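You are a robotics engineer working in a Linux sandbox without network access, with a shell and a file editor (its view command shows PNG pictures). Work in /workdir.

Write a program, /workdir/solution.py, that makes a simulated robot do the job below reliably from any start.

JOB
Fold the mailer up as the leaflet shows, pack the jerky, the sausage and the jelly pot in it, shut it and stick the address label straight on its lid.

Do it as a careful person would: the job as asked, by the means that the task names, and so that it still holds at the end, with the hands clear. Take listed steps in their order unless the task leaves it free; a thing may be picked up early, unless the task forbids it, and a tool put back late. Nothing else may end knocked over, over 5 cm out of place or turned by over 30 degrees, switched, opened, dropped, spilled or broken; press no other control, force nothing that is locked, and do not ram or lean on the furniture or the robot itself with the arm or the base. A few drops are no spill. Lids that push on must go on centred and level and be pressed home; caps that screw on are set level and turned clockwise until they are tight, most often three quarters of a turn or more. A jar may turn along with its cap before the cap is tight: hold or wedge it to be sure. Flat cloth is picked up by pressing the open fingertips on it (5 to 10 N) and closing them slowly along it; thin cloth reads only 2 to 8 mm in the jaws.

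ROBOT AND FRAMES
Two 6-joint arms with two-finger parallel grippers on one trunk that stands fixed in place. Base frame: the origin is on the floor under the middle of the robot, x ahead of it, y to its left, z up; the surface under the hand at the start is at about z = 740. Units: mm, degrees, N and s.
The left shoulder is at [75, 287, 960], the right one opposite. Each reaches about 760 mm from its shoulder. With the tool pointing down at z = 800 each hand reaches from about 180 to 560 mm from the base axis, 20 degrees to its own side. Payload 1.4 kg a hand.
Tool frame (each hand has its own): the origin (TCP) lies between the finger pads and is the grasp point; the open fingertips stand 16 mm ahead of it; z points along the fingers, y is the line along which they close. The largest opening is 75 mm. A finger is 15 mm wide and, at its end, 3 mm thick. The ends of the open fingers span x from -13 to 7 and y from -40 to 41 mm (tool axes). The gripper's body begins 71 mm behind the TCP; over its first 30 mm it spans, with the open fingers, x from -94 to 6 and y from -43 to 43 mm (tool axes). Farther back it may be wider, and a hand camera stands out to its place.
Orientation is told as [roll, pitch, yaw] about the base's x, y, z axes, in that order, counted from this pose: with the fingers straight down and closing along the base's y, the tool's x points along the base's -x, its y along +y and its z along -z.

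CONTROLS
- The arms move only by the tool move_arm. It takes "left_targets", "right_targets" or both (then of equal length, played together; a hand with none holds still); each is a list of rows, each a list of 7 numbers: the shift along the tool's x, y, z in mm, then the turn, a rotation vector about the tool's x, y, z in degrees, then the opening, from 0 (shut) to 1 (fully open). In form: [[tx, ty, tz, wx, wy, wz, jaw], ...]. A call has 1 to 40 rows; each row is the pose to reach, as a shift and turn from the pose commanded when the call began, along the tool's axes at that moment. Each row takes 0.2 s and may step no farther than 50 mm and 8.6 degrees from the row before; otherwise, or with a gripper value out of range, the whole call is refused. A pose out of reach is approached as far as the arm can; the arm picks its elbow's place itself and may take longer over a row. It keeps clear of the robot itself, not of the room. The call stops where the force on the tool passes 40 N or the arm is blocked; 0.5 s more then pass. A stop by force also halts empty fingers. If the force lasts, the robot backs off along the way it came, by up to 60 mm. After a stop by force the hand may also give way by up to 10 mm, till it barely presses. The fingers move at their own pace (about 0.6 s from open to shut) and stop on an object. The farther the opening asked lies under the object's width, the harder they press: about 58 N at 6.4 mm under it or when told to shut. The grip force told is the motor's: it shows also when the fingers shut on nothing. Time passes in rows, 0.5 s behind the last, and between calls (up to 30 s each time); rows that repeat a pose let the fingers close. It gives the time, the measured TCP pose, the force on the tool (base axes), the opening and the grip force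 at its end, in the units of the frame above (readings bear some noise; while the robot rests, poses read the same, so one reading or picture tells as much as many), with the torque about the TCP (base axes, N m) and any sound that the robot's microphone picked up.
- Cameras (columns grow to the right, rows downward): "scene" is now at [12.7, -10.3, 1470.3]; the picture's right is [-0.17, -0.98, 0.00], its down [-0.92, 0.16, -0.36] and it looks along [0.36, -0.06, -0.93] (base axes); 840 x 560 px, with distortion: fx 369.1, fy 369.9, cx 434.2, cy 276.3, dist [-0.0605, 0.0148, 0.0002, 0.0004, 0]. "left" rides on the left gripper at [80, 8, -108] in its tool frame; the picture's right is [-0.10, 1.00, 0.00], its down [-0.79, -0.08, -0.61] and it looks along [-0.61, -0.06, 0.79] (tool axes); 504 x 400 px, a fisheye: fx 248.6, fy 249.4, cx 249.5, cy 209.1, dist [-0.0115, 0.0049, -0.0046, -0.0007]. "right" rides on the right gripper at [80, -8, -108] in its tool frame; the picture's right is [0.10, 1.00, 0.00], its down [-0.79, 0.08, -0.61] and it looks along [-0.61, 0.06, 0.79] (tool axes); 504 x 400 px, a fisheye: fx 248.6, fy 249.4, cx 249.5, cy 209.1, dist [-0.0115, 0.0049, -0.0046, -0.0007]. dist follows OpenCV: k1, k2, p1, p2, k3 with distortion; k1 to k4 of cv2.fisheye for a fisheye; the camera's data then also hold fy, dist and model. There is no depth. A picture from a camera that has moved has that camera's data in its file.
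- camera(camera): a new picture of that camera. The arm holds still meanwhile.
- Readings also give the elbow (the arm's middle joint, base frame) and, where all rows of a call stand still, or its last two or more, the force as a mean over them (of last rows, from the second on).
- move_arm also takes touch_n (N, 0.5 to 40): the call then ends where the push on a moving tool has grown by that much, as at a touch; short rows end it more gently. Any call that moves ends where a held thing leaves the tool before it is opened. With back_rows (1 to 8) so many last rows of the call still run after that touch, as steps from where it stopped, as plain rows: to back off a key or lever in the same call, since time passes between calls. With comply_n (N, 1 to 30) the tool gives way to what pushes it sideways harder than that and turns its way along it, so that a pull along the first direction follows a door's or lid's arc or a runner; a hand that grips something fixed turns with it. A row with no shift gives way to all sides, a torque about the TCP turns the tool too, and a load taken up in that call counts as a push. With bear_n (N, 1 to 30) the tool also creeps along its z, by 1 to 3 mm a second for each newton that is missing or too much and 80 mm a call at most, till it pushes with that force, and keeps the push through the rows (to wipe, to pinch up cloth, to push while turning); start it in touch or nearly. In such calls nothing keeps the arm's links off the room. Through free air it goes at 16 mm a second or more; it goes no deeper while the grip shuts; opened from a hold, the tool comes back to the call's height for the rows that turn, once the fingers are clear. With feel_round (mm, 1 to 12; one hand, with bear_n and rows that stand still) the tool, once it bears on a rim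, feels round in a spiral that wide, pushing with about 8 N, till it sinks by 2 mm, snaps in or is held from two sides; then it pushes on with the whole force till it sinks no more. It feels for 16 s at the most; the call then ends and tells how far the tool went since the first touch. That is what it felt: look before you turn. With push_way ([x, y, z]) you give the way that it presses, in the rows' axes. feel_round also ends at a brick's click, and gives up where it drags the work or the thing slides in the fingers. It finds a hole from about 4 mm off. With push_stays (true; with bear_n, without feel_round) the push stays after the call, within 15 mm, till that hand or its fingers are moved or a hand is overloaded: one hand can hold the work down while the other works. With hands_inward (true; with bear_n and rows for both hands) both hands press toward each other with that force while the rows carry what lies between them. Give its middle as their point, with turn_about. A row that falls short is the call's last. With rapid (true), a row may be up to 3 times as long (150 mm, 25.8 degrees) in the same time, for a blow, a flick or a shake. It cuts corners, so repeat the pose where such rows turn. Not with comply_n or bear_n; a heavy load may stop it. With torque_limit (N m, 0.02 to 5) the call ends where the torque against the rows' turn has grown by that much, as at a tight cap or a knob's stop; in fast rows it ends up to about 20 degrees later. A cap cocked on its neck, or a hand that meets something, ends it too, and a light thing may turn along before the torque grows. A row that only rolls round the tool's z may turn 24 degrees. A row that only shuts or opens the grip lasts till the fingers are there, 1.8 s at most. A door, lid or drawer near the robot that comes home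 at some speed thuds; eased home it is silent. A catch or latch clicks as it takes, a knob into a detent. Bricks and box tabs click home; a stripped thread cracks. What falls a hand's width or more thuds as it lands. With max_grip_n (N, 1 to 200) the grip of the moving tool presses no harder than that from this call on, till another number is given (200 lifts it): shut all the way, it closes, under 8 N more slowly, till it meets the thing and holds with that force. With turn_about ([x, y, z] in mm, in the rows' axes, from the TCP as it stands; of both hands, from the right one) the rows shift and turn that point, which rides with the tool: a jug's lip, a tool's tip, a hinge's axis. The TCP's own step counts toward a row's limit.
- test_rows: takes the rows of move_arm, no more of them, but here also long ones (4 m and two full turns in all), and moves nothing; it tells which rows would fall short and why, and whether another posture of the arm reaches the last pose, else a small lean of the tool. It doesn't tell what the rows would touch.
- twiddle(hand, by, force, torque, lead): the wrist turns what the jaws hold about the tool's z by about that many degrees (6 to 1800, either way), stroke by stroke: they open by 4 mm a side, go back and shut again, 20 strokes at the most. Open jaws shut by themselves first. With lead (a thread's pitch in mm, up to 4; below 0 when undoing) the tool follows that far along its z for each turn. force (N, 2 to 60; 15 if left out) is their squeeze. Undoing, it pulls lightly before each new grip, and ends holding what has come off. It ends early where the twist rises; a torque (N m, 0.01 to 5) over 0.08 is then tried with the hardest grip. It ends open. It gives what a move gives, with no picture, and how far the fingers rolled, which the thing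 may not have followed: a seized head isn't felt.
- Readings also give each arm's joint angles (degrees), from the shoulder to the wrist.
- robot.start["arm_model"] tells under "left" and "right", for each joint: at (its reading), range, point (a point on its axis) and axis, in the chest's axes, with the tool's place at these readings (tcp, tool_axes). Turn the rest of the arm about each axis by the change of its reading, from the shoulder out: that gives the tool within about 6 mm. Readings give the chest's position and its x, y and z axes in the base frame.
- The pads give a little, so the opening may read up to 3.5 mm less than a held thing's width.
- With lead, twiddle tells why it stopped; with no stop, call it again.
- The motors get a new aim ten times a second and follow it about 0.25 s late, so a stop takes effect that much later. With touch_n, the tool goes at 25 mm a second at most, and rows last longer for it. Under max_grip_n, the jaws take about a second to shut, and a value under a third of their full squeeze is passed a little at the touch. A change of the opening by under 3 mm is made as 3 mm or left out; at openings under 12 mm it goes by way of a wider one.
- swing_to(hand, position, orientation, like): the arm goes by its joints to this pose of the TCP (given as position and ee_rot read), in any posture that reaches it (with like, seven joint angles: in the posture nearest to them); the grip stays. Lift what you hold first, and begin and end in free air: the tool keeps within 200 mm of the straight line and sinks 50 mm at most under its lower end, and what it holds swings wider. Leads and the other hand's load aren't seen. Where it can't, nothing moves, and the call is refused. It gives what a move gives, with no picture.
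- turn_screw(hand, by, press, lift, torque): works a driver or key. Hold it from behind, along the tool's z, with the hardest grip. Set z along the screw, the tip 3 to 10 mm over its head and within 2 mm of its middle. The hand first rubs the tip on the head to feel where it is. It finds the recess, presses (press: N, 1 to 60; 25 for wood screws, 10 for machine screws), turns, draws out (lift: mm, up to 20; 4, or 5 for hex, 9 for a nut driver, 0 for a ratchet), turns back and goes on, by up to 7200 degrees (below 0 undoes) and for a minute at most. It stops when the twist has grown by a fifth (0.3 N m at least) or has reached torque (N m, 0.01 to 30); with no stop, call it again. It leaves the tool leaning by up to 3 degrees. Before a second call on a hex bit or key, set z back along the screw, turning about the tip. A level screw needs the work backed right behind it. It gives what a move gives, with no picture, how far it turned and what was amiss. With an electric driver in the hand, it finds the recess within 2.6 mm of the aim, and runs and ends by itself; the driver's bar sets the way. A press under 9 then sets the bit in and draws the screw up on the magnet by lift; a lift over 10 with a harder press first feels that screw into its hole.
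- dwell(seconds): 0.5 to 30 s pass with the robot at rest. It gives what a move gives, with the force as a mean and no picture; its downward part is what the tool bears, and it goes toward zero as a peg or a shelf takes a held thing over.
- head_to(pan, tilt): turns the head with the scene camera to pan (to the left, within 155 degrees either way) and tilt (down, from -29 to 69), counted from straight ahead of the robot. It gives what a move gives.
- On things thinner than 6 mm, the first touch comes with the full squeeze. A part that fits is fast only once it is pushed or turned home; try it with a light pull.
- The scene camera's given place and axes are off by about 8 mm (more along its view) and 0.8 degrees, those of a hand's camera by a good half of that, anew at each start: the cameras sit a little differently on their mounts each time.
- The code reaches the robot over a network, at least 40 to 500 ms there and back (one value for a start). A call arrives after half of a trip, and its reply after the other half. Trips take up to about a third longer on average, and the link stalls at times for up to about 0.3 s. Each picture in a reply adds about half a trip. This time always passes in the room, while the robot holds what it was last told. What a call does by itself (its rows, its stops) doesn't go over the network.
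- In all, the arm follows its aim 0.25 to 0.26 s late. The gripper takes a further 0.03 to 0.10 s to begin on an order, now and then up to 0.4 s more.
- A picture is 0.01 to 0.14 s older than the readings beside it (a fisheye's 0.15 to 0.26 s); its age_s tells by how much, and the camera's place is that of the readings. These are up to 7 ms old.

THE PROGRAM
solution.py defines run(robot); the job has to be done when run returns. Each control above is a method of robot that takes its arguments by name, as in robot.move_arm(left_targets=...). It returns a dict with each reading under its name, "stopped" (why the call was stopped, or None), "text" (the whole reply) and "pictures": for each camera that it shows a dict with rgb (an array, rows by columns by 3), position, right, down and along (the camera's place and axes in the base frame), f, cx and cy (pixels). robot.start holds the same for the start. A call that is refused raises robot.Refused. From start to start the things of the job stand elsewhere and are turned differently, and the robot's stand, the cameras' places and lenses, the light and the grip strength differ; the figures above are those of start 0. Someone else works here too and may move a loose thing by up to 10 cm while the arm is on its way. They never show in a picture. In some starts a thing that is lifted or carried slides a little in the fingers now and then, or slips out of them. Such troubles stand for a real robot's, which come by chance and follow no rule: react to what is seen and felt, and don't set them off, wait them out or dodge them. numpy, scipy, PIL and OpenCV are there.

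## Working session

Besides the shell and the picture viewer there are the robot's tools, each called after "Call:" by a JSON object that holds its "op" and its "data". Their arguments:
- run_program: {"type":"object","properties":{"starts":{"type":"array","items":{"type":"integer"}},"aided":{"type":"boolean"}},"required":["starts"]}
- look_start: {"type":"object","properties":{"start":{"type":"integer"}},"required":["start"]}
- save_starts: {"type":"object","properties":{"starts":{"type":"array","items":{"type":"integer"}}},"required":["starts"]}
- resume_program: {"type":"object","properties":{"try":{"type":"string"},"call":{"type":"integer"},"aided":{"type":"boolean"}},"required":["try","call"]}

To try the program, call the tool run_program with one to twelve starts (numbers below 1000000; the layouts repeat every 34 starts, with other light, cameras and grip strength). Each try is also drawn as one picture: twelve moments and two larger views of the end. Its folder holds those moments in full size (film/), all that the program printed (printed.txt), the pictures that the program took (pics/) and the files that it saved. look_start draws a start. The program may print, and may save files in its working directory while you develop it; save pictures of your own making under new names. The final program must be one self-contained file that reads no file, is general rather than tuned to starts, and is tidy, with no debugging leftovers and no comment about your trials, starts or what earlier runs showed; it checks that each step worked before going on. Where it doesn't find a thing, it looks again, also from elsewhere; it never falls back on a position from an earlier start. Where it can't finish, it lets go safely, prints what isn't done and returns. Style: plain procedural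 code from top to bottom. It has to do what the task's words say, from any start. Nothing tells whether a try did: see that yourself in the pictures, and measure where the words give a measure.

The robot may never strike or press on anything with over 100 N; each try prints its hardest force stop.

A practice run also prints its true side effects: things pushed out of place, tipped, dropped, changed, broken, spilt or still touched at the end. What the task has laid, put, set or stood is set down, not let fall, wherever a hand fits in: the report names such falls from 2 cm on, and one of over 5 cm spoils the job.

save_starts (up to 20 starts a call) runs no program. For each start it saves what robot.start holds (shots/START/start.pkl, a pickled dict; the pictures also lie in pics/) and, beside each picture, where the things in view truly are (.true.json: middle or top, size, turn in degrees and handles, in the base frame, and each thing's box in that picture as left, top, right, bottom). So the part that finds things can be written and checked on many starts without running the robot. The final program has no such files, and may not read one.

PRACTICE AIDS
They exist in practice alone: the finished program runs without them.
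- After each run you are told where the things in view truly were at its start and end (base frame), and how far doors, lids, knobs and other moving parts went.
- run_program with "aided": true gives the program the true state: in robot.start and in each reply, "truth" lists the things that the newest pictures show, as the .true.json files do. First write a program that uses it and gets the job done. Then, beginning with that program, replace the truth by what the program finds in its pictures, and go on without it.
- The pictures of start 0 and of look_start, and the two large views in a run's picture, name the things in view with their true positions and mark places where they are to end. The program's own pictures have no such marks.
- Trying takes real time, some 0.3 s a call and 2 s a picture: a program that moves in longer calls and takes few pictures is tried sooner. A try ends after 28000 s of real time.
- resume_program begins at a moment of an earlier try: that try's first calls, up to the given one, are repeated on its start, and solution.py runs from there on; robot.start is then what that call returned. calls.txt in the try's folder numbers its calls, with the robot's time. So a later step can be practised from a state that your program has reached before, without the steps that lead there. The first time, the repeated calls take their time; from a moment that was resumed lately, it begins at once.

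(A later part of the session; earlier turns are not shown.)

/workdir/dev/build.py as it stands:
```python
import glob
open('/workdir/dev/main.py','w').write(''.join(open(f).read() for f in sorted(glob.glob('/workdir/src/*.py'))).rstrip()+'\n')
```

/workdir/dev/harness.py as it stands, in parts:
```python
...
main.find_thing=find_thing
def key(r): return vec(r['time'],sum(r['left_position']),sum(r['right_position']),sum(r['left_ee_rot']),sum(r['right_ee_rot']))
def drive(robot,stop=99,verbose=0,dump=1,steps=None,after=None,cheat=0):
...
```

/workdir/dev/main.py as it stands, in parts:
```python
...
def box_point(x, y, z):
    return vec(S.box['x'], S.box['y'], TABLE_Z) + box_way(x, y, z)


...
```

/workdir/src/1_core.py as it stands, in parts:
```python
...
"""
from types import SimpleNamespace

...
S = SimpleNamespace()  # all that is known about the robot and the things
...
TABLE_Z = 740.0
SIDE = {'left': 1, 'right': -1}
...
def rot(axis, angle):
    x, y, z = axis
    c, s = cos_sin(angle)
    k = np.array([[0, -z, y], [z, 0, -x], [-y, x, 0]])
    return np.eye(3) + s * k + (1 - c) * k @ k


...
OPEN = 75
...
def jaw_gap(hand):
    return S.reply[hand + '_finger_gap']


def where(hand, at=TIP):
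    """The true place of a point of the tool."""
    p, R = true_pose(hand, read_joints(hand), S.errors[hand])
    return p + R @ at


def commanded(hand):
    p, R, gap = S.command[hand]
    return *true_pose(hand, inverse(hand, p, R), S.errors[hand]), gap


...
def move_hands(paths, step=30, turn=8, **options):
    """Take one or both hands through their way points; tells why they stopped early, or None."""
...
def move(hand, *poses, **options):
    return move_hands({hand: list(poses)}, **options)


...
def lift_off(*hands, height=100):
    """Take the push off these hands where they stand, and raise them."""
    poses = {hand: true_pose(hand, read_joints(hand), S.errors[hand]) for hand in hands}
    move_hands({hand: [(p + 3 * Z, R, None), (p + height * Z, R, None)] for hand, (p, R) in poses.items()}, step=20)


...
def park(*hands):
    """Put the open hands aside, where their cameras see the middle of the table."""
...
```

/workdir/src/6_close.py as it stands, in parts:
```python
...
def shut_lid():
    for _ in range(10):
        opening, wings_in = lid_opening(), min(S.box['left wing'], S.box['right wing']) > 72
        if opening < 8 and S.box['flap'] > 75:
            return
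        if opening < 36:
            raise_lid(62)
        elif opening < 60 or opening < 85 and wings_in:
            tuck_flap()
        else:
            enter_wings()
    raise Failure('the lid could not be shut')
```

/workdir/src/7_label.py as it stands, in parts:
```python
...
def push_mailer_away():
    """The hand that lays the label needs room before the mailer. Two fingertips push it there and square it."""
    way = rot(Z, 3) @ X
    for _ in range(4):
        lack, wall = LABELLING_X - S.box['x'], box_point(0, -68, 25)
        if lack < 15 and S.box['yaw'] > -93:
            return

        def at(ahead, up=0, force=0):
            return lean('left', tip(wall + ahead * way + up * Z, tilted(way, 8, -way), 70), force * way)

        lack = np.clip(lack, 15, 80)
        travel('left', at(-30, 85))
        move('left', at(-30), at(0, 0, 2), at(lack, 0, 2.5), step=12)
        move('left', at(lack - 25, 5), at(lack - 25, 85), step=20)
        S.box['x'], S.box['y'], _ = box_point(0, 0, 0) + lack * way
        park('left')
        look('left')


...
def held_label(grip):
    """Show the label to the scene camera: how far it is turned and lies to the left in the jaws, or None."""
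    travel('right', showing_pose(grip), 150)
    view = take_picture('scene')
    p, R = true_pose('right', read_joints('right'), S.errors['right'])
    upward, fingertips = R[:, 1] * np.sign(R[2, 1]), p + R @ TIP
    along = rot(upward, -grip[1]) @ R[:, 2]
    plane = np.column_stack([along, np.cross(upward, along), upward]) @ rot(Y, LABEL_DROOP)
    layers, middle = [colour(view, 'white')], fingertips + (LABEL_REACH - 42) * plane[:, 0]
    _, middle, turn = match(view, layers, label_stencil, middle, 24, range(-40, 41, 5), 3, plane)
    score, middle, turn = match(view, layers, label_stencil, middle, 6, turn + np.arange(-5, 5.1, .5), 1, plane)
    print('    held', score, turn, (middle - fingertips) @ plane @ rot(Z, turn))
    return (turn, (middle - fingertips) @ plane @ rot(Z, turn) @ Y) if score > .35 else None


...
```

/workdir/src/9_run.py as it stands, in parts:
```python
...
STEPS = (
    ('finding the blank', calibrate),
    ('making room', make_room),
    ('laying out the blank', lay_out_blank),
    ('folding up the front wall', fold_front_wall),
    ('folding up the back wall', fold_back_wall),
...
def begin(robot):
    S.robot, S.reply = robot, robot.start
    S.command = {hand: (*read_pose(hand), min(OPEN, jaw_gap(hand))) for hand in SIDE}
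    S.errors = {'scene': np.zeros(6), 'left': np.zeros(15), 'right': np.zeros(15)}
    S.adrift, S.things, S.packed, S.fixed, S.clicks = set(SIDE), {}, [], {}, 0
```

View /workdir/dev/a.png

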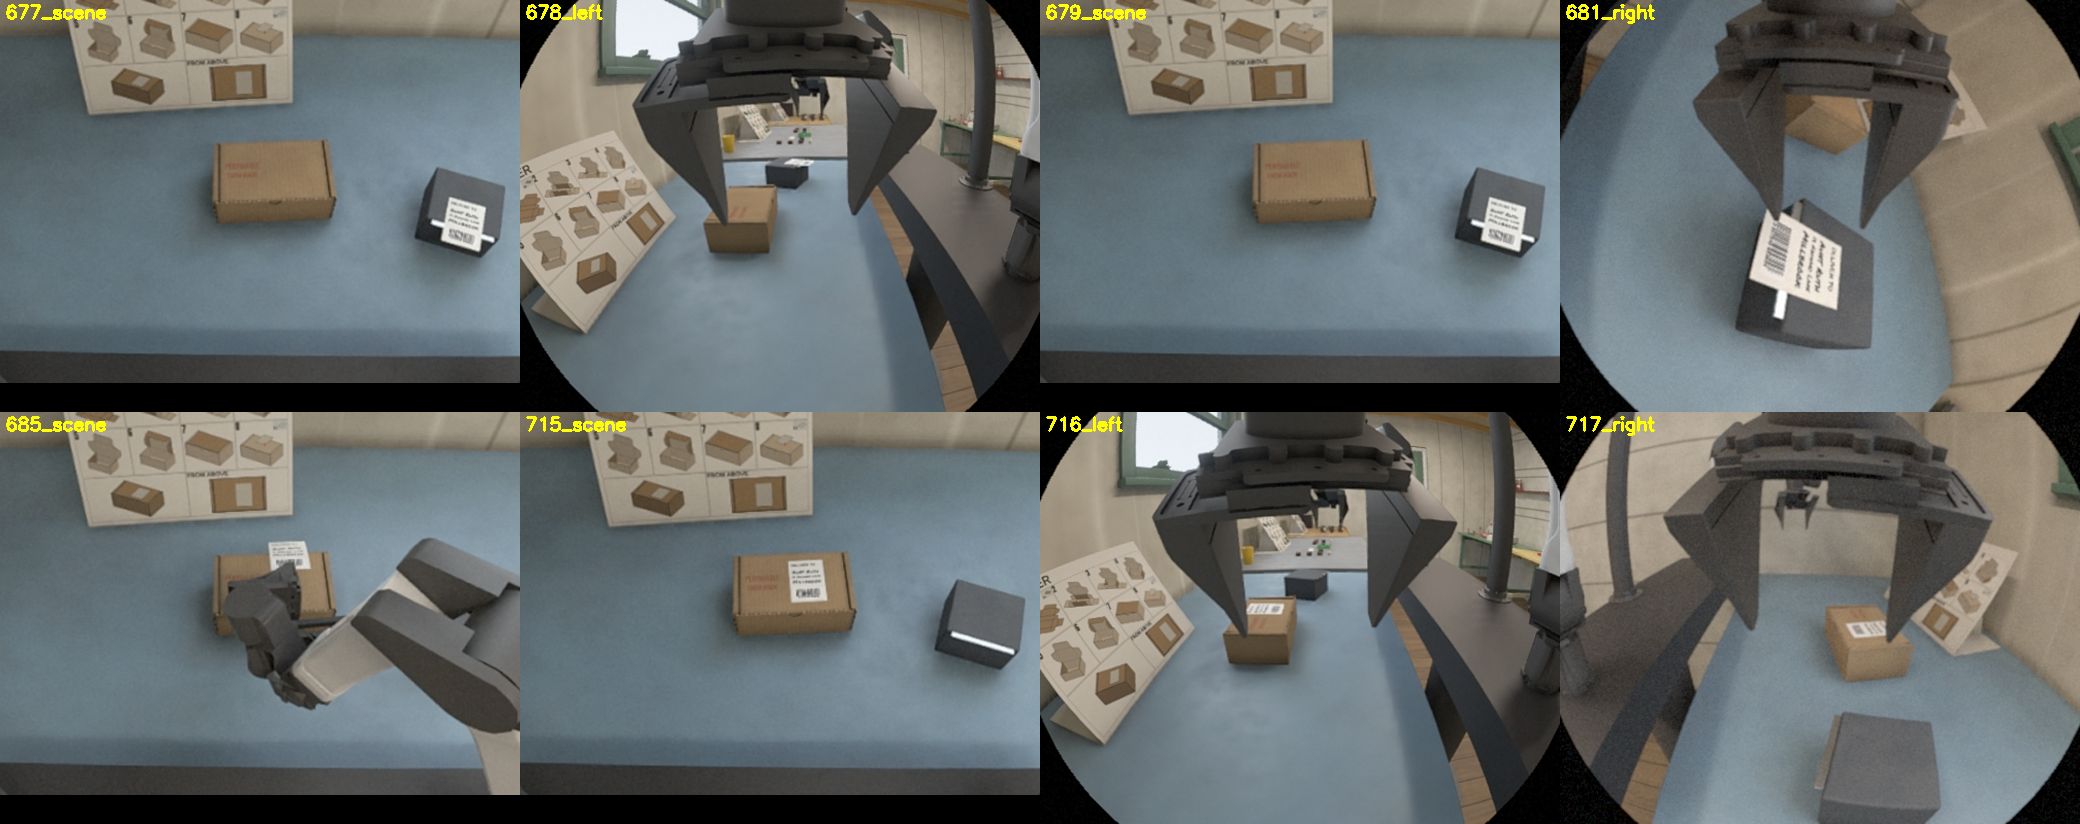

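```bash
cd /workdir; cat > dev/ed.py <<'E'
def sub(f,a,b,n=1):
    f='/workdir/src/'+f; s=open(f).read(); assert s.count(a)>=1,(f,a); assert n==0 or s.count(a)==1,('many',a); open(f,'w').write(s.replace(a,b))
def between(f,a,b,new):
    f='/workdir/src/'+f; s=open(f).read(); i=s.index(a); j=s.index(b,i+1) if b else len(s); open(f,'w').write(s[:i]+new+s[j:])
E
cd dev; python - <<'E'
from ed import *
sub('7_label.py',"lack = np.clip(lack, 15, 80)","lack = np.clip(lack - 22, 0, 70)")
sub('7_label.py',"    print('    held', score, turn, (middle - fingertips) @ plane @ rot(Z, turn))\n","")
sub('7_label.py',"box_point(0, 0, 0) + lack * way","box_point(0, 0, 0) + (lack + 22) * way")
sub('6_close.py',"""        if opening < 8 and S.box['flap'] > 75:
            return
""","""        if opening < 8 and S.box['flap'] > 75:
            S.fixed.update({'back': 90, 'lid': 91, 'flap': 89, 'left wing': 89, 'right wing': 89})
            return S.box.update(S.fixed)
""")
open('/workdir/src/9_run.py','a').write('''

def let_go():
    """Set down a food that the left hand may hold, and take both hands away."""
    if S.command['left'][2] == 0 and jaw_gap('left') > 25:
        p, R, _ = commanded('left')
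        move('left', (p - Z * (where('left')[2] - TABLE_Z - 8), R, None), step=5, touch_n=8)
    move_hands({hand: [(None, None, np.clip(jaw_gap(hand) + 15, 35, OPEN))] for hand in SIDE})
    lift_off(*SIDE)
    park(*SIDE)


def run(robot):
    begin(robot)
    for number, (_, step) in enumerate(STEPS):
        try:
            step()
        except Failure as failure:
            print(f'Stopped: {failure}. Not done:', ', '.join(name for name, _ in STEPS[number:]))
            with suppress(Failure):
                let_go()
            return
    print('The mailer is folded, packed, shut and labelled.')
''')
sub('1_core.py',"from types import SimpleNamespace","from contextlib import suppress\nfrom types import SimpleNamespace")
sub('../dev/harness.py',"def key(r):","""_hl=main.held_label
def held_label(g):
    r=_hl(g); print('  held',g,r); return r
main.held_label=held_label
def key(r):""")
E
python build.py; cd ..; cat > solution.py <<'E'
import sys; sys.path.insert(0,'/workdir/dev')
from harness import *
from harness import drive
def run(robot): drive(robot)
E
```

```text
(no output)
```

Call:
{"op": "run_program", "data": {"starts": [17,22,31,9,1,2], "aided": true}}

```text
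start 17: the program ran to its end; ended at 1195 s after 595 calls; force stops 0; side effects: parcel box is still touched; parcel box left side is still touched; parcel box left inner is still touched; picture: runs/085_start17/film.png
truly, at the start (base frame, mm): mailer middle [416.0, -15.0, 741.0], turned -80.0 degrees; jerky middle [565.0, 290.0, 750.0], turned 145.0 degrees; mailer inside top [420.0, -14.0, 743.0], turned -80.0 degrees; sausage middle [371.0, 314.0, 758.0], turned -15.0 degrees; jelly pot middle [398.0, 399.0, 759.0], turned -57.0 degrees; address label middle [595.0, -261.0, 815.0], turned -126.0 degrees; mailer left inner wall middle [381.0, 193.0, 741.0], turned to 0.0 degrees (shut 90.0, open 0.0); mailer left wall top middle [387.0, 156.0, 741.0], turned to 0.0 degrees (shut 90.0, open 0.0); mailer left outer wall middle [393.0, 119.0, 741.0], turned to 0.0 degrees (shut 90.0, open 0.0); mailer left front ear middle [302.0, 93.0, 741.0], turned to -0.0 degrees (shut 90.0, open 0.0); mailer left back ear middle [488.0, 124.0, 741.0], turned to 0.0 degrees (shut 90.0, open 0.0); mailer front wall middle [322.0, -31.0, 741.0], turned to 0.0 degrees (shut 90.0, open 0.0); mailer right inner wall middle [451.0, -222.0, 741.0], turned to 0.0 degrees (shut 90.0, open 0.0); mailer right front ear middle [343.0, -154.0, 741.0], turned to -0.0 degrees (shut 90.0, open 0.0); mailer left lid wing middle [585.0, 131.0, 741.0], turned to 0.0 degrees (shut 90.0, open 0.0); mailer right wall top middle [445.0, -186.0, 741.0], turned to 0.0 degrees (shut 90.0, open 0.0)
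truly, at the end (base frame, mm): 
truly, parts that move: mailer left inner wall turns from 90 (shut) to 0 (open) degrees: 0 at the start, 0 to 0 on the way, 0 at the end; mailer left wall top turns from 90 (shut) to 0 (open) degrees: 0 at the start, 0 to 0 on the way, -0 at the end; mailer left outer wall turns from 90 (shut) to 0 (open) degrees: 0 at the start, 0 to 0.1 on the way, 0 at the end; mailer left front ear turns from 90 (shut) to 0 (open) degrees: -0 at the start, -25.8 to -0 on the way, -11.9 at the end; mailer left back ear turns from 90 (shut) to 0 (open) degrees: 0 at the start, -27.8 to 0.1 on the way, -13.2 at the end; mailer front wall turns from 90 (shut) to 0 (open) degrees: 0 at the start, 0 to 145.7 on the way, 83.8 at the end; mailer right inner wall turns from 90 (shut) to 0 (open) degrees: 0 at the start, 0 to 0.1 on the way, 0 at the end; mailer right front ear turns from 90 (shut) to 0 (open) degrees: -0 at the start, -25.8 to 150.8 on the way, 89.7 at the end
0@0 1@51 2@88 3@109 4@167 5@229 6@251 7@311 8@368 9@421 FAILURE the left side could not be locked real 1630s

start 22: the program ran to its end; ended at 1197 s after 633 calls; force stops 2, the hardest at 40 N; side effects: parcel box is still touched; parcel box left side is still touched; picture: runs/085_start22/film.png
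truly, at the start (base frame, mm): mailer middle [369.0, -66.0, 741.0], turned -97.0 degrees; jerky middle [688.0, 123.0, 750.0], turned 118.0 degrees; mailer inside top [373.0, -67.0, 743.0], turned -97.0 degrees; sausage middle [394.0, 423.0, 758.0], turned -101.0 degrees; jelly pot middle [535.0, 221.0, 759.0], turned 132.0 degrees; address label middle [440.0, -423.0, 815.0], turned -92.0 degrees; mailer front wall middle [274.0, -55.0, 741.0], turned to 0.0 degrees (shut 90.0, open 0.0); mailer right front ear middle [260.0, -180.0, 741.0], turned to -0.0 degrees (shut 90.0, open 0.0); mailer right outer wall middle [353.0, -201.0, 741.0], turned to 0.0 degrees (shut 90.0, open 0.0); mailer right wall top middle [349.0, -239.0, 741.0], turned to 0.0 degrees (shut 90.0, open 0.0); mailer back wall middle [464.0, -78.0, 741.0], turned to -0.0 degrees (shut 90.0, open 0.0); mailer left front ear middle [290.0, 69.0, 741.0], turned to -0.0 degrees (shut 90.0, open 0.0); mailer right back ear middle [448.0, -202.0, 741.0], turned to 0.0 degrees (shut 90.0, open 0.0); mailer left outer wall middle [385.0, 68.0, 741.0], turned to 0.0 degrees (shut 90.0, open 0.0); mailer left inner wall middle [394.0, 143.0, 741.0], turned to 0.0 degrees (shut 90.0, open 0.0); mailer right inner wall middle [344.0, -276.0, 741.0], turned to 0.0 degrees (shut 90.0, open 0.0)
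truly, at the end (base frame, mm): mailer middle [385.0, -33.0, 741.0], turned -96.0 degrees; jerky middle [688.0, 123.0, 750.0], turned 117.0 degrees; mailer inside top [389.0, -33.0, 743.0], turned -96.0 degrees; sausage middle [395.0, 471.0, 758.0], turned -176.0 degrees; jelly pot middle [550.0, 299.0, 759.0], turned 131.0 degrees; address label middle [440.0, -423.0, 815.0], turned -92.0 degrees; mailer left inner wall middle [391.0, 29.0, 806.0], turned to 46.2 degrees (shut 90.0, open 0.0); mailer left wall top middle [395.0, 64.0, 812.0], turned to 56.9 degrees (shut 90.0, open 0.0); mailer left outer wall middle [395.0, 68.0, 776.0], turned to 90.3 degrees (shut 90.0, open 0.0); mailer left front ear middle [361.0, 68.0, 775.0], turned to 90.3 degrees (shut 90.0, open 0.0); mailer right inner wall middle [376.0, -126.0, 777.0], turned to 90.3 degrees (shut 90.0, open 0.0); mailer right front ear middle [341.0, -126.0, 775.0], turned to 89.5 degrees (shut 90.0, open 0.0); mailer right outer wall middle [375.0, -133.0, 776.0], turned to 89.6 degrees (shut 90.0, open 0.0); mailer front wall middle [324.0, -26.0, 776.0], turned to 89.6 degrees (shut 90.0, open 0.0); mailer left back ear middle [430.0, 61.0, 776.0], turned to 90.0 degrees (shut 90.0, open 0.0); mailer right wall top middle [375.0, -130.0, 811.0], turned to 89.1 degrees (shut 90.0, open 0.0)
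truly, parts that move: mailer front wall turns from 90 (shut) to 0 (open) degrees: 0 at the start, 0 to 143.9 on the way, 89.6 at the end; mailer right front ear turns from 90 (shut) to 0 (open) degrees: -0 at the start, -20.6 to 147.9 on the way, 89.5 at the end; mailer right outer wall turns from 90 (shut) to 0 (open) degrees: 0 at the start, 0 to 90.2 on the way, 89.6 at the end; mailer right wall top turns from 90 (shut) to 0 (open) degrees: 0 at the start, -0.1 to 98 on the way, 89.1 at the end; mailer back wall turns from 90 (shut) to 0 (open) degrees: -0 at the start, -0.1 to 149.6 on the way, 88 at the end; mailer left front ear turns from 90 (shut) to 0 (open) degrees: -0 at the start, -20.6 to 154 on the way, 90.3 at the end; mailer right back ear turns from 90 (shut) to 0 (open) degrees: 0 at the start, -39 to 151.4 on the way, 89.5 at the end; mailer left outer wall turns from 90 (shut) to 0 (open) degrees: 0 at the start, 0 to 90.3 on the way, 90.3 at the end
0@0 1@51 2@77 3@114 4@174 5@238 6@271 7@330 8@382 9@461 FAILURE the left side could not be locked real 1618s

start 31: the program ran to its end; ended at 1219 s after 603 calls; force stops 1, the hardest at 40 N; side effects: parcel box is still touched; parcel box right side is still touched; picture: runs/085_start31/film.png
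truly, at the start (base frame, mm): mailer middle [457.0, 99.0, 741.0], turned -110.0 degrees; jerky middle [498.0, 506.0, 750.0], turned 81.0 degrees; mailer inside top [461.0, 98.0, 743.0], turned -110.0 degrees; sausage middle [473.0, 377.0, 758.0], turned 160.0 degrees; jelly pot middle [412.0, 509.0, 759.0], turned -9.0 degrees; address label middle [421.0, -286.0, 815.0], turned -117.0 degrees; label feeder middle [457.0, -304.0, 777.0], turned -117.0 degrees; mailer right inner wall middle [387.0, -99.0, 741.0], turned to 0.0 degrees (shut 90.0, open 0.0); mailer right wall top middle [399.0, -64.0, 741.0], turned to 0.0 degrees (shut 90.0, open 0.0); mailer right outer wall middle [412.0, -28.0, 741.0], turned to 0.0 degrees (shut 90.0, open 0.0); mailer right back ear middle [505.0, -50.0, 741.0], turned to 0.0 degrees (shut 90.0, open 0.0); mailer right front ear middle [326.0, 13.0, 741.0], turned to -0.0 degrees (shut 90.0, open 0.0)
truly, at the end (base frame, mm): mailer middle [405.0, 168.0, 741.0], turned -84.0 degrees; jerky middle [569.0, 411.0, 750.0], turned 81.0 degrees; mailer inside top [409.0, 169.0, 743.0], turned -84.0 degrees; sausage middle [396.0, 604.0, 758.0], turned -169.0 degrees; jelly pot middle [476.0, 537.0, 759.0], turned -4.0 degrees; address label middle [421.0, -286.0, 815.0], turned -117.0 degrees; mailer right inner wall middle [412.0, 105.0, 804.0], turned to 66.7 degrees (shut 90.0, open 0.0); mailer right wall top middle [416.0, 71.0, 813.0], turned to 43.3 degrees (shut 90.0, open 0.0); mailer right outer wall middle [416.0, 68.0, 776.0], turned to 90.3 degrees (shut 90.0, open 0.0); mailer right front ear middle [380.0, 67.0, 777.0], turned to 90.0 degrees (shut 90.0, open 0.0); mailer right back ear middle [455.0, 76.0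, 778.0], turned to 90.0 degrees (shut 90.0, open 0.0); mailer front wall middle [342.0, 161.0, 776.0], turned to 86.0 degrees (shut 90.0, open 0.0); mailer left outer wall middle [390.0, 303.0, 742.0], turned to 0.1 degrees (shut 90.0, open 0.0); mailer left front ear middle [321.0, 284.0, 774.0], turned to -13.3 degrees (shut 90.0, open 0.0); mailer back wall middle [471.0, 176.0, 776.0], turned to 81.9 degrees (shut 90.0, open 0.0); mailer left back ear middle [463.0, 300.0, 773.0], turned to -13.3 degrees (shut 90.0, open 0.0)
truly, parts that move: mailer right inner wall turns from 90 (shut) to 0 (open) degrees: 0 at the start, 0 to 111.6 on the way, 66.7 at the end; mailer right wall top turns from 90 (shut) to 0 (open) degrees: 0 at the start, 0 to 75.3 on the way, 43.3 at the end; mailer right outer wall turns from 90 (shut) to 0 (open) degrees: 0 at the start, 0 to 90.4 on the way, 90.3 at the end; mailer right back ear turns from 90 (shut) to 0 (open) degrees: 0 at the start, -27.9 to 148.8 on the way, 90 at the end; mailer right front ear turns from 90 (shut) to 0 (open) degrees: -0 at the start, -27.9 to 149.4 on the way, 90 at the end; mailer left front ear turns from 90 (shut) to 0 (open) degrees: -0 at the start, -27.9 to -0 on the way, -13.3 at the end; mailer left inner wall turns from 90 (shut) to 0 (open) degrees: 0 at the start, 0 to 0.1 on the way, 0 at the end; mailer left wall top turns from 90 (shut) to 0 (open) degrees: 0 at the start, -0.1 to 0 on the way, -0.1 at the end
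0@0 1@51 2@95 3@151 4@213 5@274 6@296 7@356 FAILURE the right side could not be locked real 1576s

start 9: the program ran to its end; ended at 1044 s after 546 calls; force stops 0; side effects: parcel box is still touched; parcel box right side is still touched; picture: runs/085_start9/film.png
truly, at the start (base frame, mm): mailer middle [517.0, 17.0, 741.0], turned 119.0 degrees; jerky middle [211.0, 412.0, 750.0], turned 91.0 degrees; mailer inside top [514.0, 15.0, 743.0], turned 119.0 degrees; sausage middle [387.0, 369.0, 758.0], turned -44.0 degrees; jelly pot middle [311.0, 542.0, 759.0], turned -69.0 degrees; address label middle [492.0, -268.0, 815.0], turned -111.0 degrees; label feeder middle [530.0, -282.0, 777.0], turned -111.0 degrees; mailer left lid wing middle [408.0, -178.0, 741.0], turned to 0.0 degrees (shut 90.0, open 0.0); mailer tuck flap middle [272.0, -122.0, 741.0], turned to -0.0 degrees (shut 90.0, open 0.0); mailer lid middle [351.0, -77.0, 741.0], turned to -0.0 degrees (shut 90.0, open 0.0); mailer left back ear middle [496.0, -139.0, 741.0], turned to 0.0 degrees (shut 90.0, open 0.0); mailer back wall middle [433.0, -31.0, 741.0], turned to -0.0 degrees (shut 90.0, open 0.0); mailer left inner wall middle [621.0, -167.0, 741.0], turned to 0.0 degrees (shut 90.0, open 0.0); mailer left wall top middle [602.0, -134.0, 741.0], turned to 0.0 degrees (shut 90.0, open 0.0); mailer left outer wall middle [584.0, -101.0, 741.0], turned to 0.0 degrees (shut 90.0, open 0.0)
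truly, at the end (base frame, mm): mailer middle [410.0, 189.0, 741.0], turned -76.0 degrees; jerky middle [211.0, 412.0, 750.0], turned 91.0 degrees; mailer inside top [414.0, 190.0, 743.0], turned -76.0 degrees; sausage middle [415.0, 596.0, 758.0], turned -28.0 degrees; jelly pot middle [311.0, 542.0, 759.0], turned -69.0 degrees; address label middle [492.0, -268.0, 815.0], turned -111.0 degrees; mailer right inner wall middle [425.0, 127.0, 804.0], turned to 67.9 degrees (shut 90.0, open 0.0); mailer right wall top middle [434.0, 94.0, 813.0], turned to 41.2 degrees (shut 90.0, open 0.0); mailer right outer wall middle [434.0, 91.0, 776.0], turned to 90.3 degrees (shut 90.0, open 0.0); mailer right front ear middle [399.0, 86.0, 776.0], turned to 90.0 degrees (shut 90.0, open 0.0); mailer right back ear middle [473.0, 105.0, 780.0], turned to 92.3 degrees (shut 90.0, open 0.0); mailer front wall middle [349.0, 174.0, 776.0], turned to 87.6 degrees (shut 90.0, open 0.0); mailer left front ear middle [313.0, 293.0, 774.0], turned to -13.1 degrees (shut 90.0, open 0.0); mailer left outer wall middle [377.0, 320.0, 742.0], turned to 0.0 degrees (shut 90.0, open 0.0); mailer back wall middle [476.0, 205.0, 775.0], turned to 78.4 degrees (shut 90.0, open 0.0); mailer left back ear middle [448.0, 327.0, 774.0], turned to -3.8 degrees (shut 90.0, open 0.0)
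truly, parts that move: mailer left lid wing turns from 90 (shut) to 0 (open) degrees: 0 at the start, 0 to 0.1 on the way, 0.1 at the end; mailer tuck flap turns from 90 (shut) to 0 (open) degrees: -0 at the start, -1.3 to 4.5 on the way, -1.2 at the end; mailer lid turns from 90 (shut) to 0 (open) degrees: -0 at the start, -56.4 to 12.7 on the way, -23.2 at the end; mailer left back ear turns from 90 (shut) to 0 (open) degrees: 0 at the start, -16 to 0.3 on the way, -3.8 at the end; mailer back wall turns from 90 (shut) to 0 (open) degrees: -0 at the start, -0 to 142.3 on the way, 78.4 at the end; mailer left inner wall turns from 90 (shut) to 0 (open) degrees: 0 at the start, 0 to 0 on the way, 0 at the end; mailer left wall top turns from 90 (shut) to 0 (open) degrees: 0 at the start, 0 to 0.2 on the way, 0.1 at the end; mailer left outer wall turns from 90 (shut) to 0 (open) degrees: 0 at the start, 0 to 0.2 on the way, 0 at the end
0@0 1@51 2@66 3@94 4@154 5@220 6@242 7@300 FAILURE the right side could not be locked real 1422s

start 1: the program ran to its end; ended at 133 s after 88 calls; force stops 6, the hardest at 49 N; side effects: none; picture: runs/085_start1/film.png
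truly, at the start (base frame, mm): mailer middle [407.0, -67.0, 741.0], turned -122.0 degrees; jerky middle [589.0, 204.0, 750.0], turned -125.0 degrees; mailer inside top [410.0, -69.0, 743.0], turned -122.0 degrees; sausage middle [308.0, 225.0, 758.0], turned 81.0 degrees; jelly pot middle [452.0, 274.0, 759.0], turned -110.0 degrees; address label middle [477.0, -474.0, 815.0], turned -83.0 degrees; mailer right front ear middle [260.0, -122.0, 741.0], turned to -0.0 degrees (shut 90.0, open 0.0); mailer right outer wall middle [335.0, -181.0, 741.0], turned to 0.0 degrees (shut 90.0, open 0.0); mailer front wall middle [326.0, -16.0, 741.0], turned to 0.0 degrees (shut 90.0, open 0.0); mailer right wall top middle [315.0, -213.0, 741.0], turned to 0.0 degrees (shut 90.0, open 0.0); mailer right inner wall middle [295.0, -245.0, 741.0], turned to 0.0 degrees (shut 90.0, open 0.0); mailer right back ear middle [421.0, -223.0, 741.0], turned to 0.0 degrees (shut 90.0, open 0.0); mailer back wall middle [488.0, -118.0, 741.0], turned to -0.0 degrees (shut 90.0, open 0.0); mailer left front ear middle [394.0, 90.0, 741.0], turned to -0.0 degrees (shut 90.0, open 0.0); mailer left outer wall middle [479.0, 48.0, 741.0], turned to 0.0 degrees (shut 90.0, open 0.0); mailer right lid wing middle [507.0, -266.0, 741.0], turned to 0.0 degrees (shut 90.0, open 0.0)
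truly, at the end (base frame, mm): mailer middle [407.0, -67.0, 741.0], turned -122.0 degrees; jerky middle [588.0, 202.0, 750.0], turned -124.0 degrees; mailer inside top [410.0, -69.0, 743.0], turned -122.0 degrees; sausage middle [302.0, 386.0, 758.0], turned 81.0 degrees; jelly pot middle [452.0, 274.0, 759.0], turned -110.0 degrees; address label middle [477.0, -474.0, 815.0], turned -83.0 degrees; mailer left inner wall middle [519.0, 112.0, 741.0], turned to 0.0 degrees (shut 90.0, open 0.0); mailer left wall top middle [499.0, 80.0, 741.0], turned to 0.0 degrees (shut 90.0, open 0.0); mailer left outer wall middle [479.0, 48.0, 741.0], turned to 0.0 degrees (shut 90.0, open 0.0); mailer left front ear middle [394.0, 90.0, 741.0], turned to -0.0 degrees (shut 90.0, open 0.0); mailer left back ear middle [554.0, -11.0, 741.0], turned to 0.0 degrees (shut 90.0, open 0.0); mailer right back ear middle [421.0, -223.0, 741.0], turned to 0.0 degrees (shut 90.0, open 0.0); mailer right lid wing middle [507.0, -266.0, 741.0], turned to 0.0 degrees (shut 90.0, open 0.0); mailer right inner wall middle [295.0, -245.0, 741.0], turned to 0.0 degrees (shut 90.0, open 0.0); label feeder middle [517.0, -470.0, 777.0], turned -83.0 degrees; mailer right wall top middle [315.0, -213.0, 741.0], turned to 0.0 degrees (shut 90.0, open 0.0)
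truly, parts that move: mailer right front ear turns from 90 (shut) to 0 (open) degrees: -0 at the start, -0 to -0 on the way, -0 at the end; mailer right outer wall turns from 90 (shut) to 0 (open) degrees: 0 at the start, 0 to 0 on the way, 0 at the end; mailer front wall turns from 90 (shut) to 0 (open) degrees: 0 at the start, 0 to 0 on the way, 0 at the end; mailer right wall top turns from 90 (shut) to 0 (open) degrees: 0 at the start, 0 to 0 on the way, 0 at the end; mailer right inner wall turns from 90 (shut) to 0 (open) degrees: 0 at the start, 0 to 0 on the way, 0 at the end; mailer right back ear turns from 90 (shut) to 0 (open) degrees: 0 at the start, 0 to 0 on the way, 0 at the end; mailer back wall turns from 90 (shut) to 0 (open) degrees: -0 at the start, -0 to -0 on the way, -0 at the end; mailer left front ear turns from 90 (shut) to 0 (open) degrees: -0 at the start, -0 to -0 on the way, -0 at the end
0@0 1@51 FAILURE the left hand could not get there: stopped in row 3 (left hand): the force on the tool passed its limit at 40 N (the readings are from after the stop); the commanded pose is now the measured one real 128s

start 2: the program ran to its end; ended at 1348 s after 625 calls; force stops 0; side effects: parcel box is still touched; parcel box left side is still touched; picture: runs/085_start2/film.png
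truly, at the start (base frame, mm): mailer middle [318.0, -42.0, 741.0], turned -124.0 degrees; jerky middle [579.0, 72.0, 750.0], turned -138.0 degrees; mailer inside top [321.0, -44.0, 743.0], turned -124.0 degrees; sausage middle [290.0, 355.0, 758.0], turned 121.0 degrees; jelly pot middle [540.0, 296.0, 759.0], turned 165.0 degrees; address label middle [388.0, -403.0, 815.0], turned -105.0 degrees; mailer right outer wall middle [243.0, -155.0, 741.0], turned to 0.0 degrees (shut 90.0, open 0.0); mailer right back ear middle [327.0, -199.0, 741.0], turned to 0.0 degrees (shut 90.0, open 0.0); mailer back wall middle [398.0, -95.0, 741.0], turned to -0.0 degrees (shut 90.0, open 0.0); mailer right wall top middle [222.0, -187.0, 741.0], turned to 0.0 degrees (shut 90.0, open 0.0); mailer left front ear middle [308.0, 114.0, 741.0], turned to -0.0 degrees (shut 90.0, open 0.0); mailer right front ear middle [169.0, -94.0, 741.0], turned to -0.0 degrees (shut 90.0, open 0.0); mailer front wall middle [238.0, 11.0, 741.0], turned to 0.0 degrees (shut 90.0, open 0.0); mailer right inner wall middle [201.0, -218.0, 741.0], turned to 0.0 degrees (shut 90.0, open 0.0); mailer left outer wall middle [393.0, 71.0, 741.0], turned to 0.0 degrees (shut 90.0, open 0.0); mailer left wall top middle [414.0, 102.0, 741.0], turned to 0.0 degrees (shut 90.0, open 0.0)
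truly, at the end (base frame, mm): mailer middle [388.0, -28.0, 741.0], turned -93.0 degrees; jerky middle [479.0, 477.0, 750.0], turned -176.0 degrees; mailer inside top [392.0, -28.0, 743.0], turned -93.0 degrees; sausage middle [292.0, 381.0, 758.0], turned -104.0 degrees; jelly pot middle [540.0, 296.0, 759.0], turned 165.0 degrees; address label middle [388.0, -403.0, 815.0], turned -105.0 degrees; mailer left inner wall middle [391.0, 33.0, 807.0], turned to 45.1 degrees (shut 90.0, open 0.0); mailer left wall top middle [392.0, 69.0, 812.0], turned to 57.1 degrees (shut 90.0, open 0.0); mailer left outer wall middle [392.0, 73.0, 776.0], turned to 90.3 degrees (shut 90.0, open 0.0); mailer left front ear middle [358.0, 71.0, 775.0], turned to 90.0 degrees (shut 90.0, open 0.0); mailer right inner wall middle [383.0, -122.0, 776.0], turned to 89.0 degrees (shut 90.0, open 0.0); mailer right front ear middle [349.0, -124.0, 775.0], turned to 89.5 degrees (shut 90.0, open 0.0); mailer right outer wall middle [383.0, -129.0, 776.0], turned to 89.6 degrees (shut 90.0, open 0.0); mailer left back ear middle [427.0, 68.0, 776.0], turned to 90.0 degrees (shut 90.0, open 0.0); mailer front wall middle [326.0, -25.0, 776.0], turned to 89.6 degrees (shut 90.0, open 0.0); mailer right wall top middle [383.0, -125.0, 810.0], turned to 90.5 degrees (shut 90.0, open 0.0)
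truly, parts that move: mailer right outer wall turns from 90 (shut) to 0 (open) degrees: 0 at the start, 0 to 90.3 on the way, 89.6 at the end; mailer right back ear turns from 90 (shut) to 0 (open) degrees: 0 at the start, -27.9 to 149.5 on the way, 89.5 at the end; mailer back wall turns from 90 (shut) to 0 (open) degrees: -0 at the start, -0 to 147 on the way, 88.2 at the end; mailer right wall top turns from 90 (shut) to 0 (open) degrees: 0 at the start, 0 to 92.4 on the way, 90.5 at the end; mailer left front ear turns from 90 (shut) to 0 (open) degrees: -0 at the start, -27.9 to 151.2 on the way, 90 at the end; mailer right front ear turns from 90 (shut) to 0 (open) degrees: -0 at the start, -27.9 to 148.9 on the way, 89.5 at the end; mailer front wall turns from 90 (shut) to 0 (open) degrees: 0 at the start, 0 to 147.1 on the way, 89.6 at the end; mailer right inner wall turns from 90 (shut) to 0 (open) degrees: 0 at the start, 0 to 108.7 on the way, 89 at the end
0@0 1@51 2@103 3@140 4@203 5@265 6@287 7@346 8@395 9@448 FAILURE the left side could not be locked real 1812s
```

```bash
cd /workdir; for s in 17 22; do echo "#### $s"; awk '/^== 7/,0' runs/085_start$s/log.txt | grep -v "fold_ear:" | head -62 | cut -c1-170; done
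```

```text
#### 17
== 7 locking the right side call 311 t622 real 804
  350 LOOK raise_side:1420 d0.001 0.5s err -1.4,-0.1,0.6 B=81/74 lid=-23/-32 rfe=85/90 rbe=92/37 ro=86/0 rt=6/-0 ri=4/0
  357 lock_side:1475  r[101 25 17]g19 heard:click, click
  368 LOOK fold_side:1522 d0.000 0.6s err 0.1,-1.1,1.0 F=88/84 B=87/74 lid=-23/-32 rbe=90/37 ro=90/0 rt=90/-0 ri=90/0
== 8 folding in the left ears call 368 t711 real 920
  379 LOOK look_at_wall:1251 d0.000 0.9s err -3.1,21.5,0.0 F=88/84 B=88/74 lid=-24/-32 rbe=90/37 ro=90/0 rt=90/-0 ri=90/0
  421 LOOK fold_ears:1505 d0.000 0.7s err 0.6,18.9,-2.5 F=88/84 B=88/74 lid=-26/-32 lfe=78/-12 lbe=82/-13 rbe=90/37 ro=90/0 rt=90/-0 ri=90/0
== 9 locking the left side call 421 t817 real 1054
  457 LOOK raise_side:1420 d0.000 0.6s err -0.9,18.9,-2.9 F=88/84 B=88/74 lid=-27/-32 lfe=78/-12 lbe=82/-13 lo=85/0 lt=6/-0 li=7/0 rbe=90/37 ro=90/0 rt=90/-0 ri=90/0
  484 LOOK fold_side:1522 d0.006 0.7s err 0.3,18.9,-2.8 F=88/84 B=88/74 lid=-26/-32 lfe=90/-12 lbe=90/-13 lo=50/0 lt=90/-0 li=90/0 rbe=90/37 ro=90/0 rt=90/-0 ri=90/0
  487 LOOK fold_side:1526 d0.000 1.0s err 0.4,19.1,-2.8 F=88/84 B=88/74 lid=-25/-32 lfe=90/-12 lbe=90/-13 lo=51/0 lt=50/-0 li=48/0 rbe=90/37 rw=3/0 ro=90/0 rt=90/-0 ri=90
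  518 LOOK fold_side:1522 d0.005 0.6s err 0.9,19.2,-3.2 F=88/84 B=88/74 lid=-25/-32 lfe=90/-12 lbe=90/-13 lo=51/0 lt=90/-0 li=90/0 rbe=90/37 rw=4/0 ro=90/0 rt=90/-0 ri=90
  521 LOOK fold_side:1526 d0.000 1.0s err 0.7,19.1,-3.1 F=88/84 B=88/74 lid=-25/-32 lfe=90/-12 lbe=90/-13 lo=51/0 lt=50/-0 li=51/0 rbe=90/37 rw=5/0 ro=90/0 rt=90/-0 ri=90
  552 LOOK fold_side:1522 d0.005 0.6s err 1.4,19.2,-3.5 F=88/84 B=88/74 lid=-25/-32 lfe=90/-12 lbe=90/-13 lo=51/0 lt=90/-0 li=90/0 rbe=90/37 rw=9/0 ro=90/0 rt=90/-0 ri=90
  555 LOOK fold_side:1526 d0.000 1.0s err 1.3,19.0,-3.4 F=88/84 B=88/74 lid=-25/-32 lfe=90/-12 lbe=90/-13 lo=51/0 lt=50/-0 li=53/0 rbe=90/37 rw=10/0 ro=90/0 rt=90/-0 ri=9
  586 LOOK fold_side:1522 d0.005 0.6s err 1.7,18.8,-3.5 F=88/84 B=88/74 lid=-25/-32 lfe=90/-12 lbe=90/-13 lo=51/0 lt=90/-0 li=90/0 rbe=90/37 rw=9/0 ro=90/0 rt=90/-0 ri=90
  589 LOOK fold_side:1526 d0.000 1.0s err 1.7,18.8,-3.5 F=88/84 B=88/74 lid=-25/-32 lfe=90/-12 lbe=90/-13 lo=51/0 lt=50/-0 li=53/0 rbe=90/37 rw=10/0 ro=90/0 rt=90/-0 ri=9
FAILURE the left side could not be locked
#### 22
== 7 locking the right side call 330 t617 real 787
  346 hook:1225 ro=5 rt=3 ri=3 r[242 -5 21]g0
  347 hook:1226 ro=0 rt=1 ri=1 r[256 -8 21]g0
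  359 hook:1231 ro=5 rt=4 ri=4 r[241 -8 21]g0
  360 hook:1232 ro=11 rt=11 ri=10 r[231 -8 51]g0
  361 raise_side:1418 ro=86 rt=7 ri=6 r[101 -11 119]g0
  363 LOOK raise_side:1420 d0.004 0.5s err 2.3,6.6,0.2 rfe=81/89 rw=-1/5 ro=86/86 rt=1/6 ri=7/6
  364 roll_over:1441 rfe=90 ro=90 r[122  2 104]g75
  365 roll_over:1442 rt=94 ri=17 r[89 -5 60]g72
  366 lock_side:1469 rt=98 ri=61 r[91 31 28]g28
  367 lock_side:1471 ri=64 r[91 31 20]g28
  368 lock_side:1473 M389,24,2 y-92 t1 rt=70 ri=110 r[89 33 23]g9 STOP stopped in row 1 (left hand): the force on the tool passed its limit at 40 N (the readings are from
  370 lock_side:1474 M388,23,0 y-92 t0 r[98 31 20]g8
  371 lock_side:1475 rt=89 ri=90 r[97 31 18]g20 heard:click, click
  373 lock_side:1480 B=87 r[95 32 21]g34
  374 lock_side:1481 F=87 r[ 96 33 108]g34
  375 fold_side:1518 lid=-20 l[-45 -24 94]g0
  382 LOOK fold_side:1522 d0.000 0.6s err 2.1,5.1,0.6 rfe=83/90 rbe=84/90 rw=1/5 ro=96/90
== 8 folding in the left ears call 382 t700 real 903
  386 carry_to:1333 M380,-7,1 y-91 t0 F=89 r[ 58 -67 36]g2
  393 LOOK look_at_wall:1251 d0.000 1.0s err 2.6,4.7,0.6 
  397 carry_to:1333 M378,-29,1 y-91 t0 r[ 28 -62 36]g2
  404 LOOK look_at_wall:1251 d0.000 0.9s err 3.0,4.6,0.6 lbe=-15/-18
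  447 LOOK fold_ears:1505 d0.000 0.8s err 3.7,4.1,0.4 lfe=84/88 lbe=77/79
  461 LOOK fold_ears:1505 d0.000 0.9s err 4.5,4.2,0.4 lfe=84/89
== 9 locking the left side call 461 t841 real 1084
  462 hook:1219 lid=-22 l[-267  -7  91]g0
  480 hook:1225 lo=5 lt=3 li=3 l[-243  -8  20]g0
  481 hook:1226 lo=0 lt=1 li=1 l[-256  -9  19]g0
  491 hook:1231 lo=6 lt=5 li=4 l[-240  -9  22]g0
  492 hook:1232 lo=13 lt=10 li=9 l[-231  -9  50]g0
  493 raise_side:1418 lo=86 lt=7 li=6 l[-101  -9 118]g0
  495 LOOK raise_side:1420 d0.000 0.7s err 3.5,3.4,0.3 lfe=84/89 lo=84/86 lt=13/7 li=3/6
  496 roll_over:1441 lbe=90 lo=90 l[-121  1 104]g75
  497 roll_over:1442 lt=98 li=15 l[-90 -9 58]g72
  498 lock_side:1469 li=56 l[-88 32 29]g31
  499 lock_side:1471 li=63 l[-90 32 19]g28
  500 lock_side:1473 lt=91 li=72 l[-91 32 19]g26
  504 lock_side:1479 M385,-33,0 y-95 t0 l[-90 32 19]g25
  513 lock_side:1476 li=74 l[-95 26 13]g25
  515 lock_side:1480 li=66 l[-89 34 22]g36
  516 lock_side:1481 lbe=85 lo=51 lt=57 li=43 l[-93 33 111]g36
  522 LOOK fold_side:1522 d0.006 0.7s err 3.6,4.7,-0.1 lbe=90/85 lo=51/51 lt=90/57 li=90/43
  525 LOOK fold_side:1526 d0.000 1.0s err 3.5,4.4,0.1 lbe=90/85 lt=49/57 li=50/43
  531 regain_side:1456 lfe=90 lbe=90 lo=90 l[-70 -8 63]g63
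  532 lock_side:1469 lt=92 li=70 l[-91 30 25]g27
  533 lock_side:1471 lt=94 l[-91 29 18]g27
  534 lock_side:1473 lt=88 li=76 l[-91 29 18]g24
  549 lock_side:1480 li=71 l[-92 31 22]g34
  550 lock_side:1481 lbe=85 lo=51 lt=57 li=44 l[-97 33 112]g34
  556 LOOK fold_side:1522 d0.006 0.6s err 2.7,5.2,0.7 lbe=90/85 lo=52/51 lt=90/57 li=90/44
  559 LOOK fold_side:1526 d0.000 1.0s err 2.8,5.2,0.7 lbe=90/85 lt=50/57 li=51/44
  565 regain_side:1456 lbe=90 lo=90 l[-70 -10 62]g63
  566 lock_side:1469 lt=88 li=72 l[-90 28 26]g28
  567 lock_side:1471 lt=93 li=70 l[-91 29 18]g29
  568 lock_side:1473 lt=89 li=74 l[-90 29 18]g26
  583 lock_side:1480 lo=89 lt=81 li=80 l[-91 31 22]g36
  584 lock_side:1481 lbe=85 lo=51 lt=57 li=46 l[-96 31 111]g35
  590 LOOK fold_side:1522 d0.005 0.6s err 3.0,5.3,0.7 lbe=90/85 lo=52/51 lt=90/57 li=90/46
  593 LOOK fold_side:1526 d0.000 1.0s err 2.8,5.1,0.7 lbe=90/85 lt=47/57 li=56/46
  599 regain_side:1456 lbe=90 lo=90 l[-70 -8 64]g64
  600 lock_side:1469 lo=89 lt=83 li=77 l[-90 28 25]g29
```

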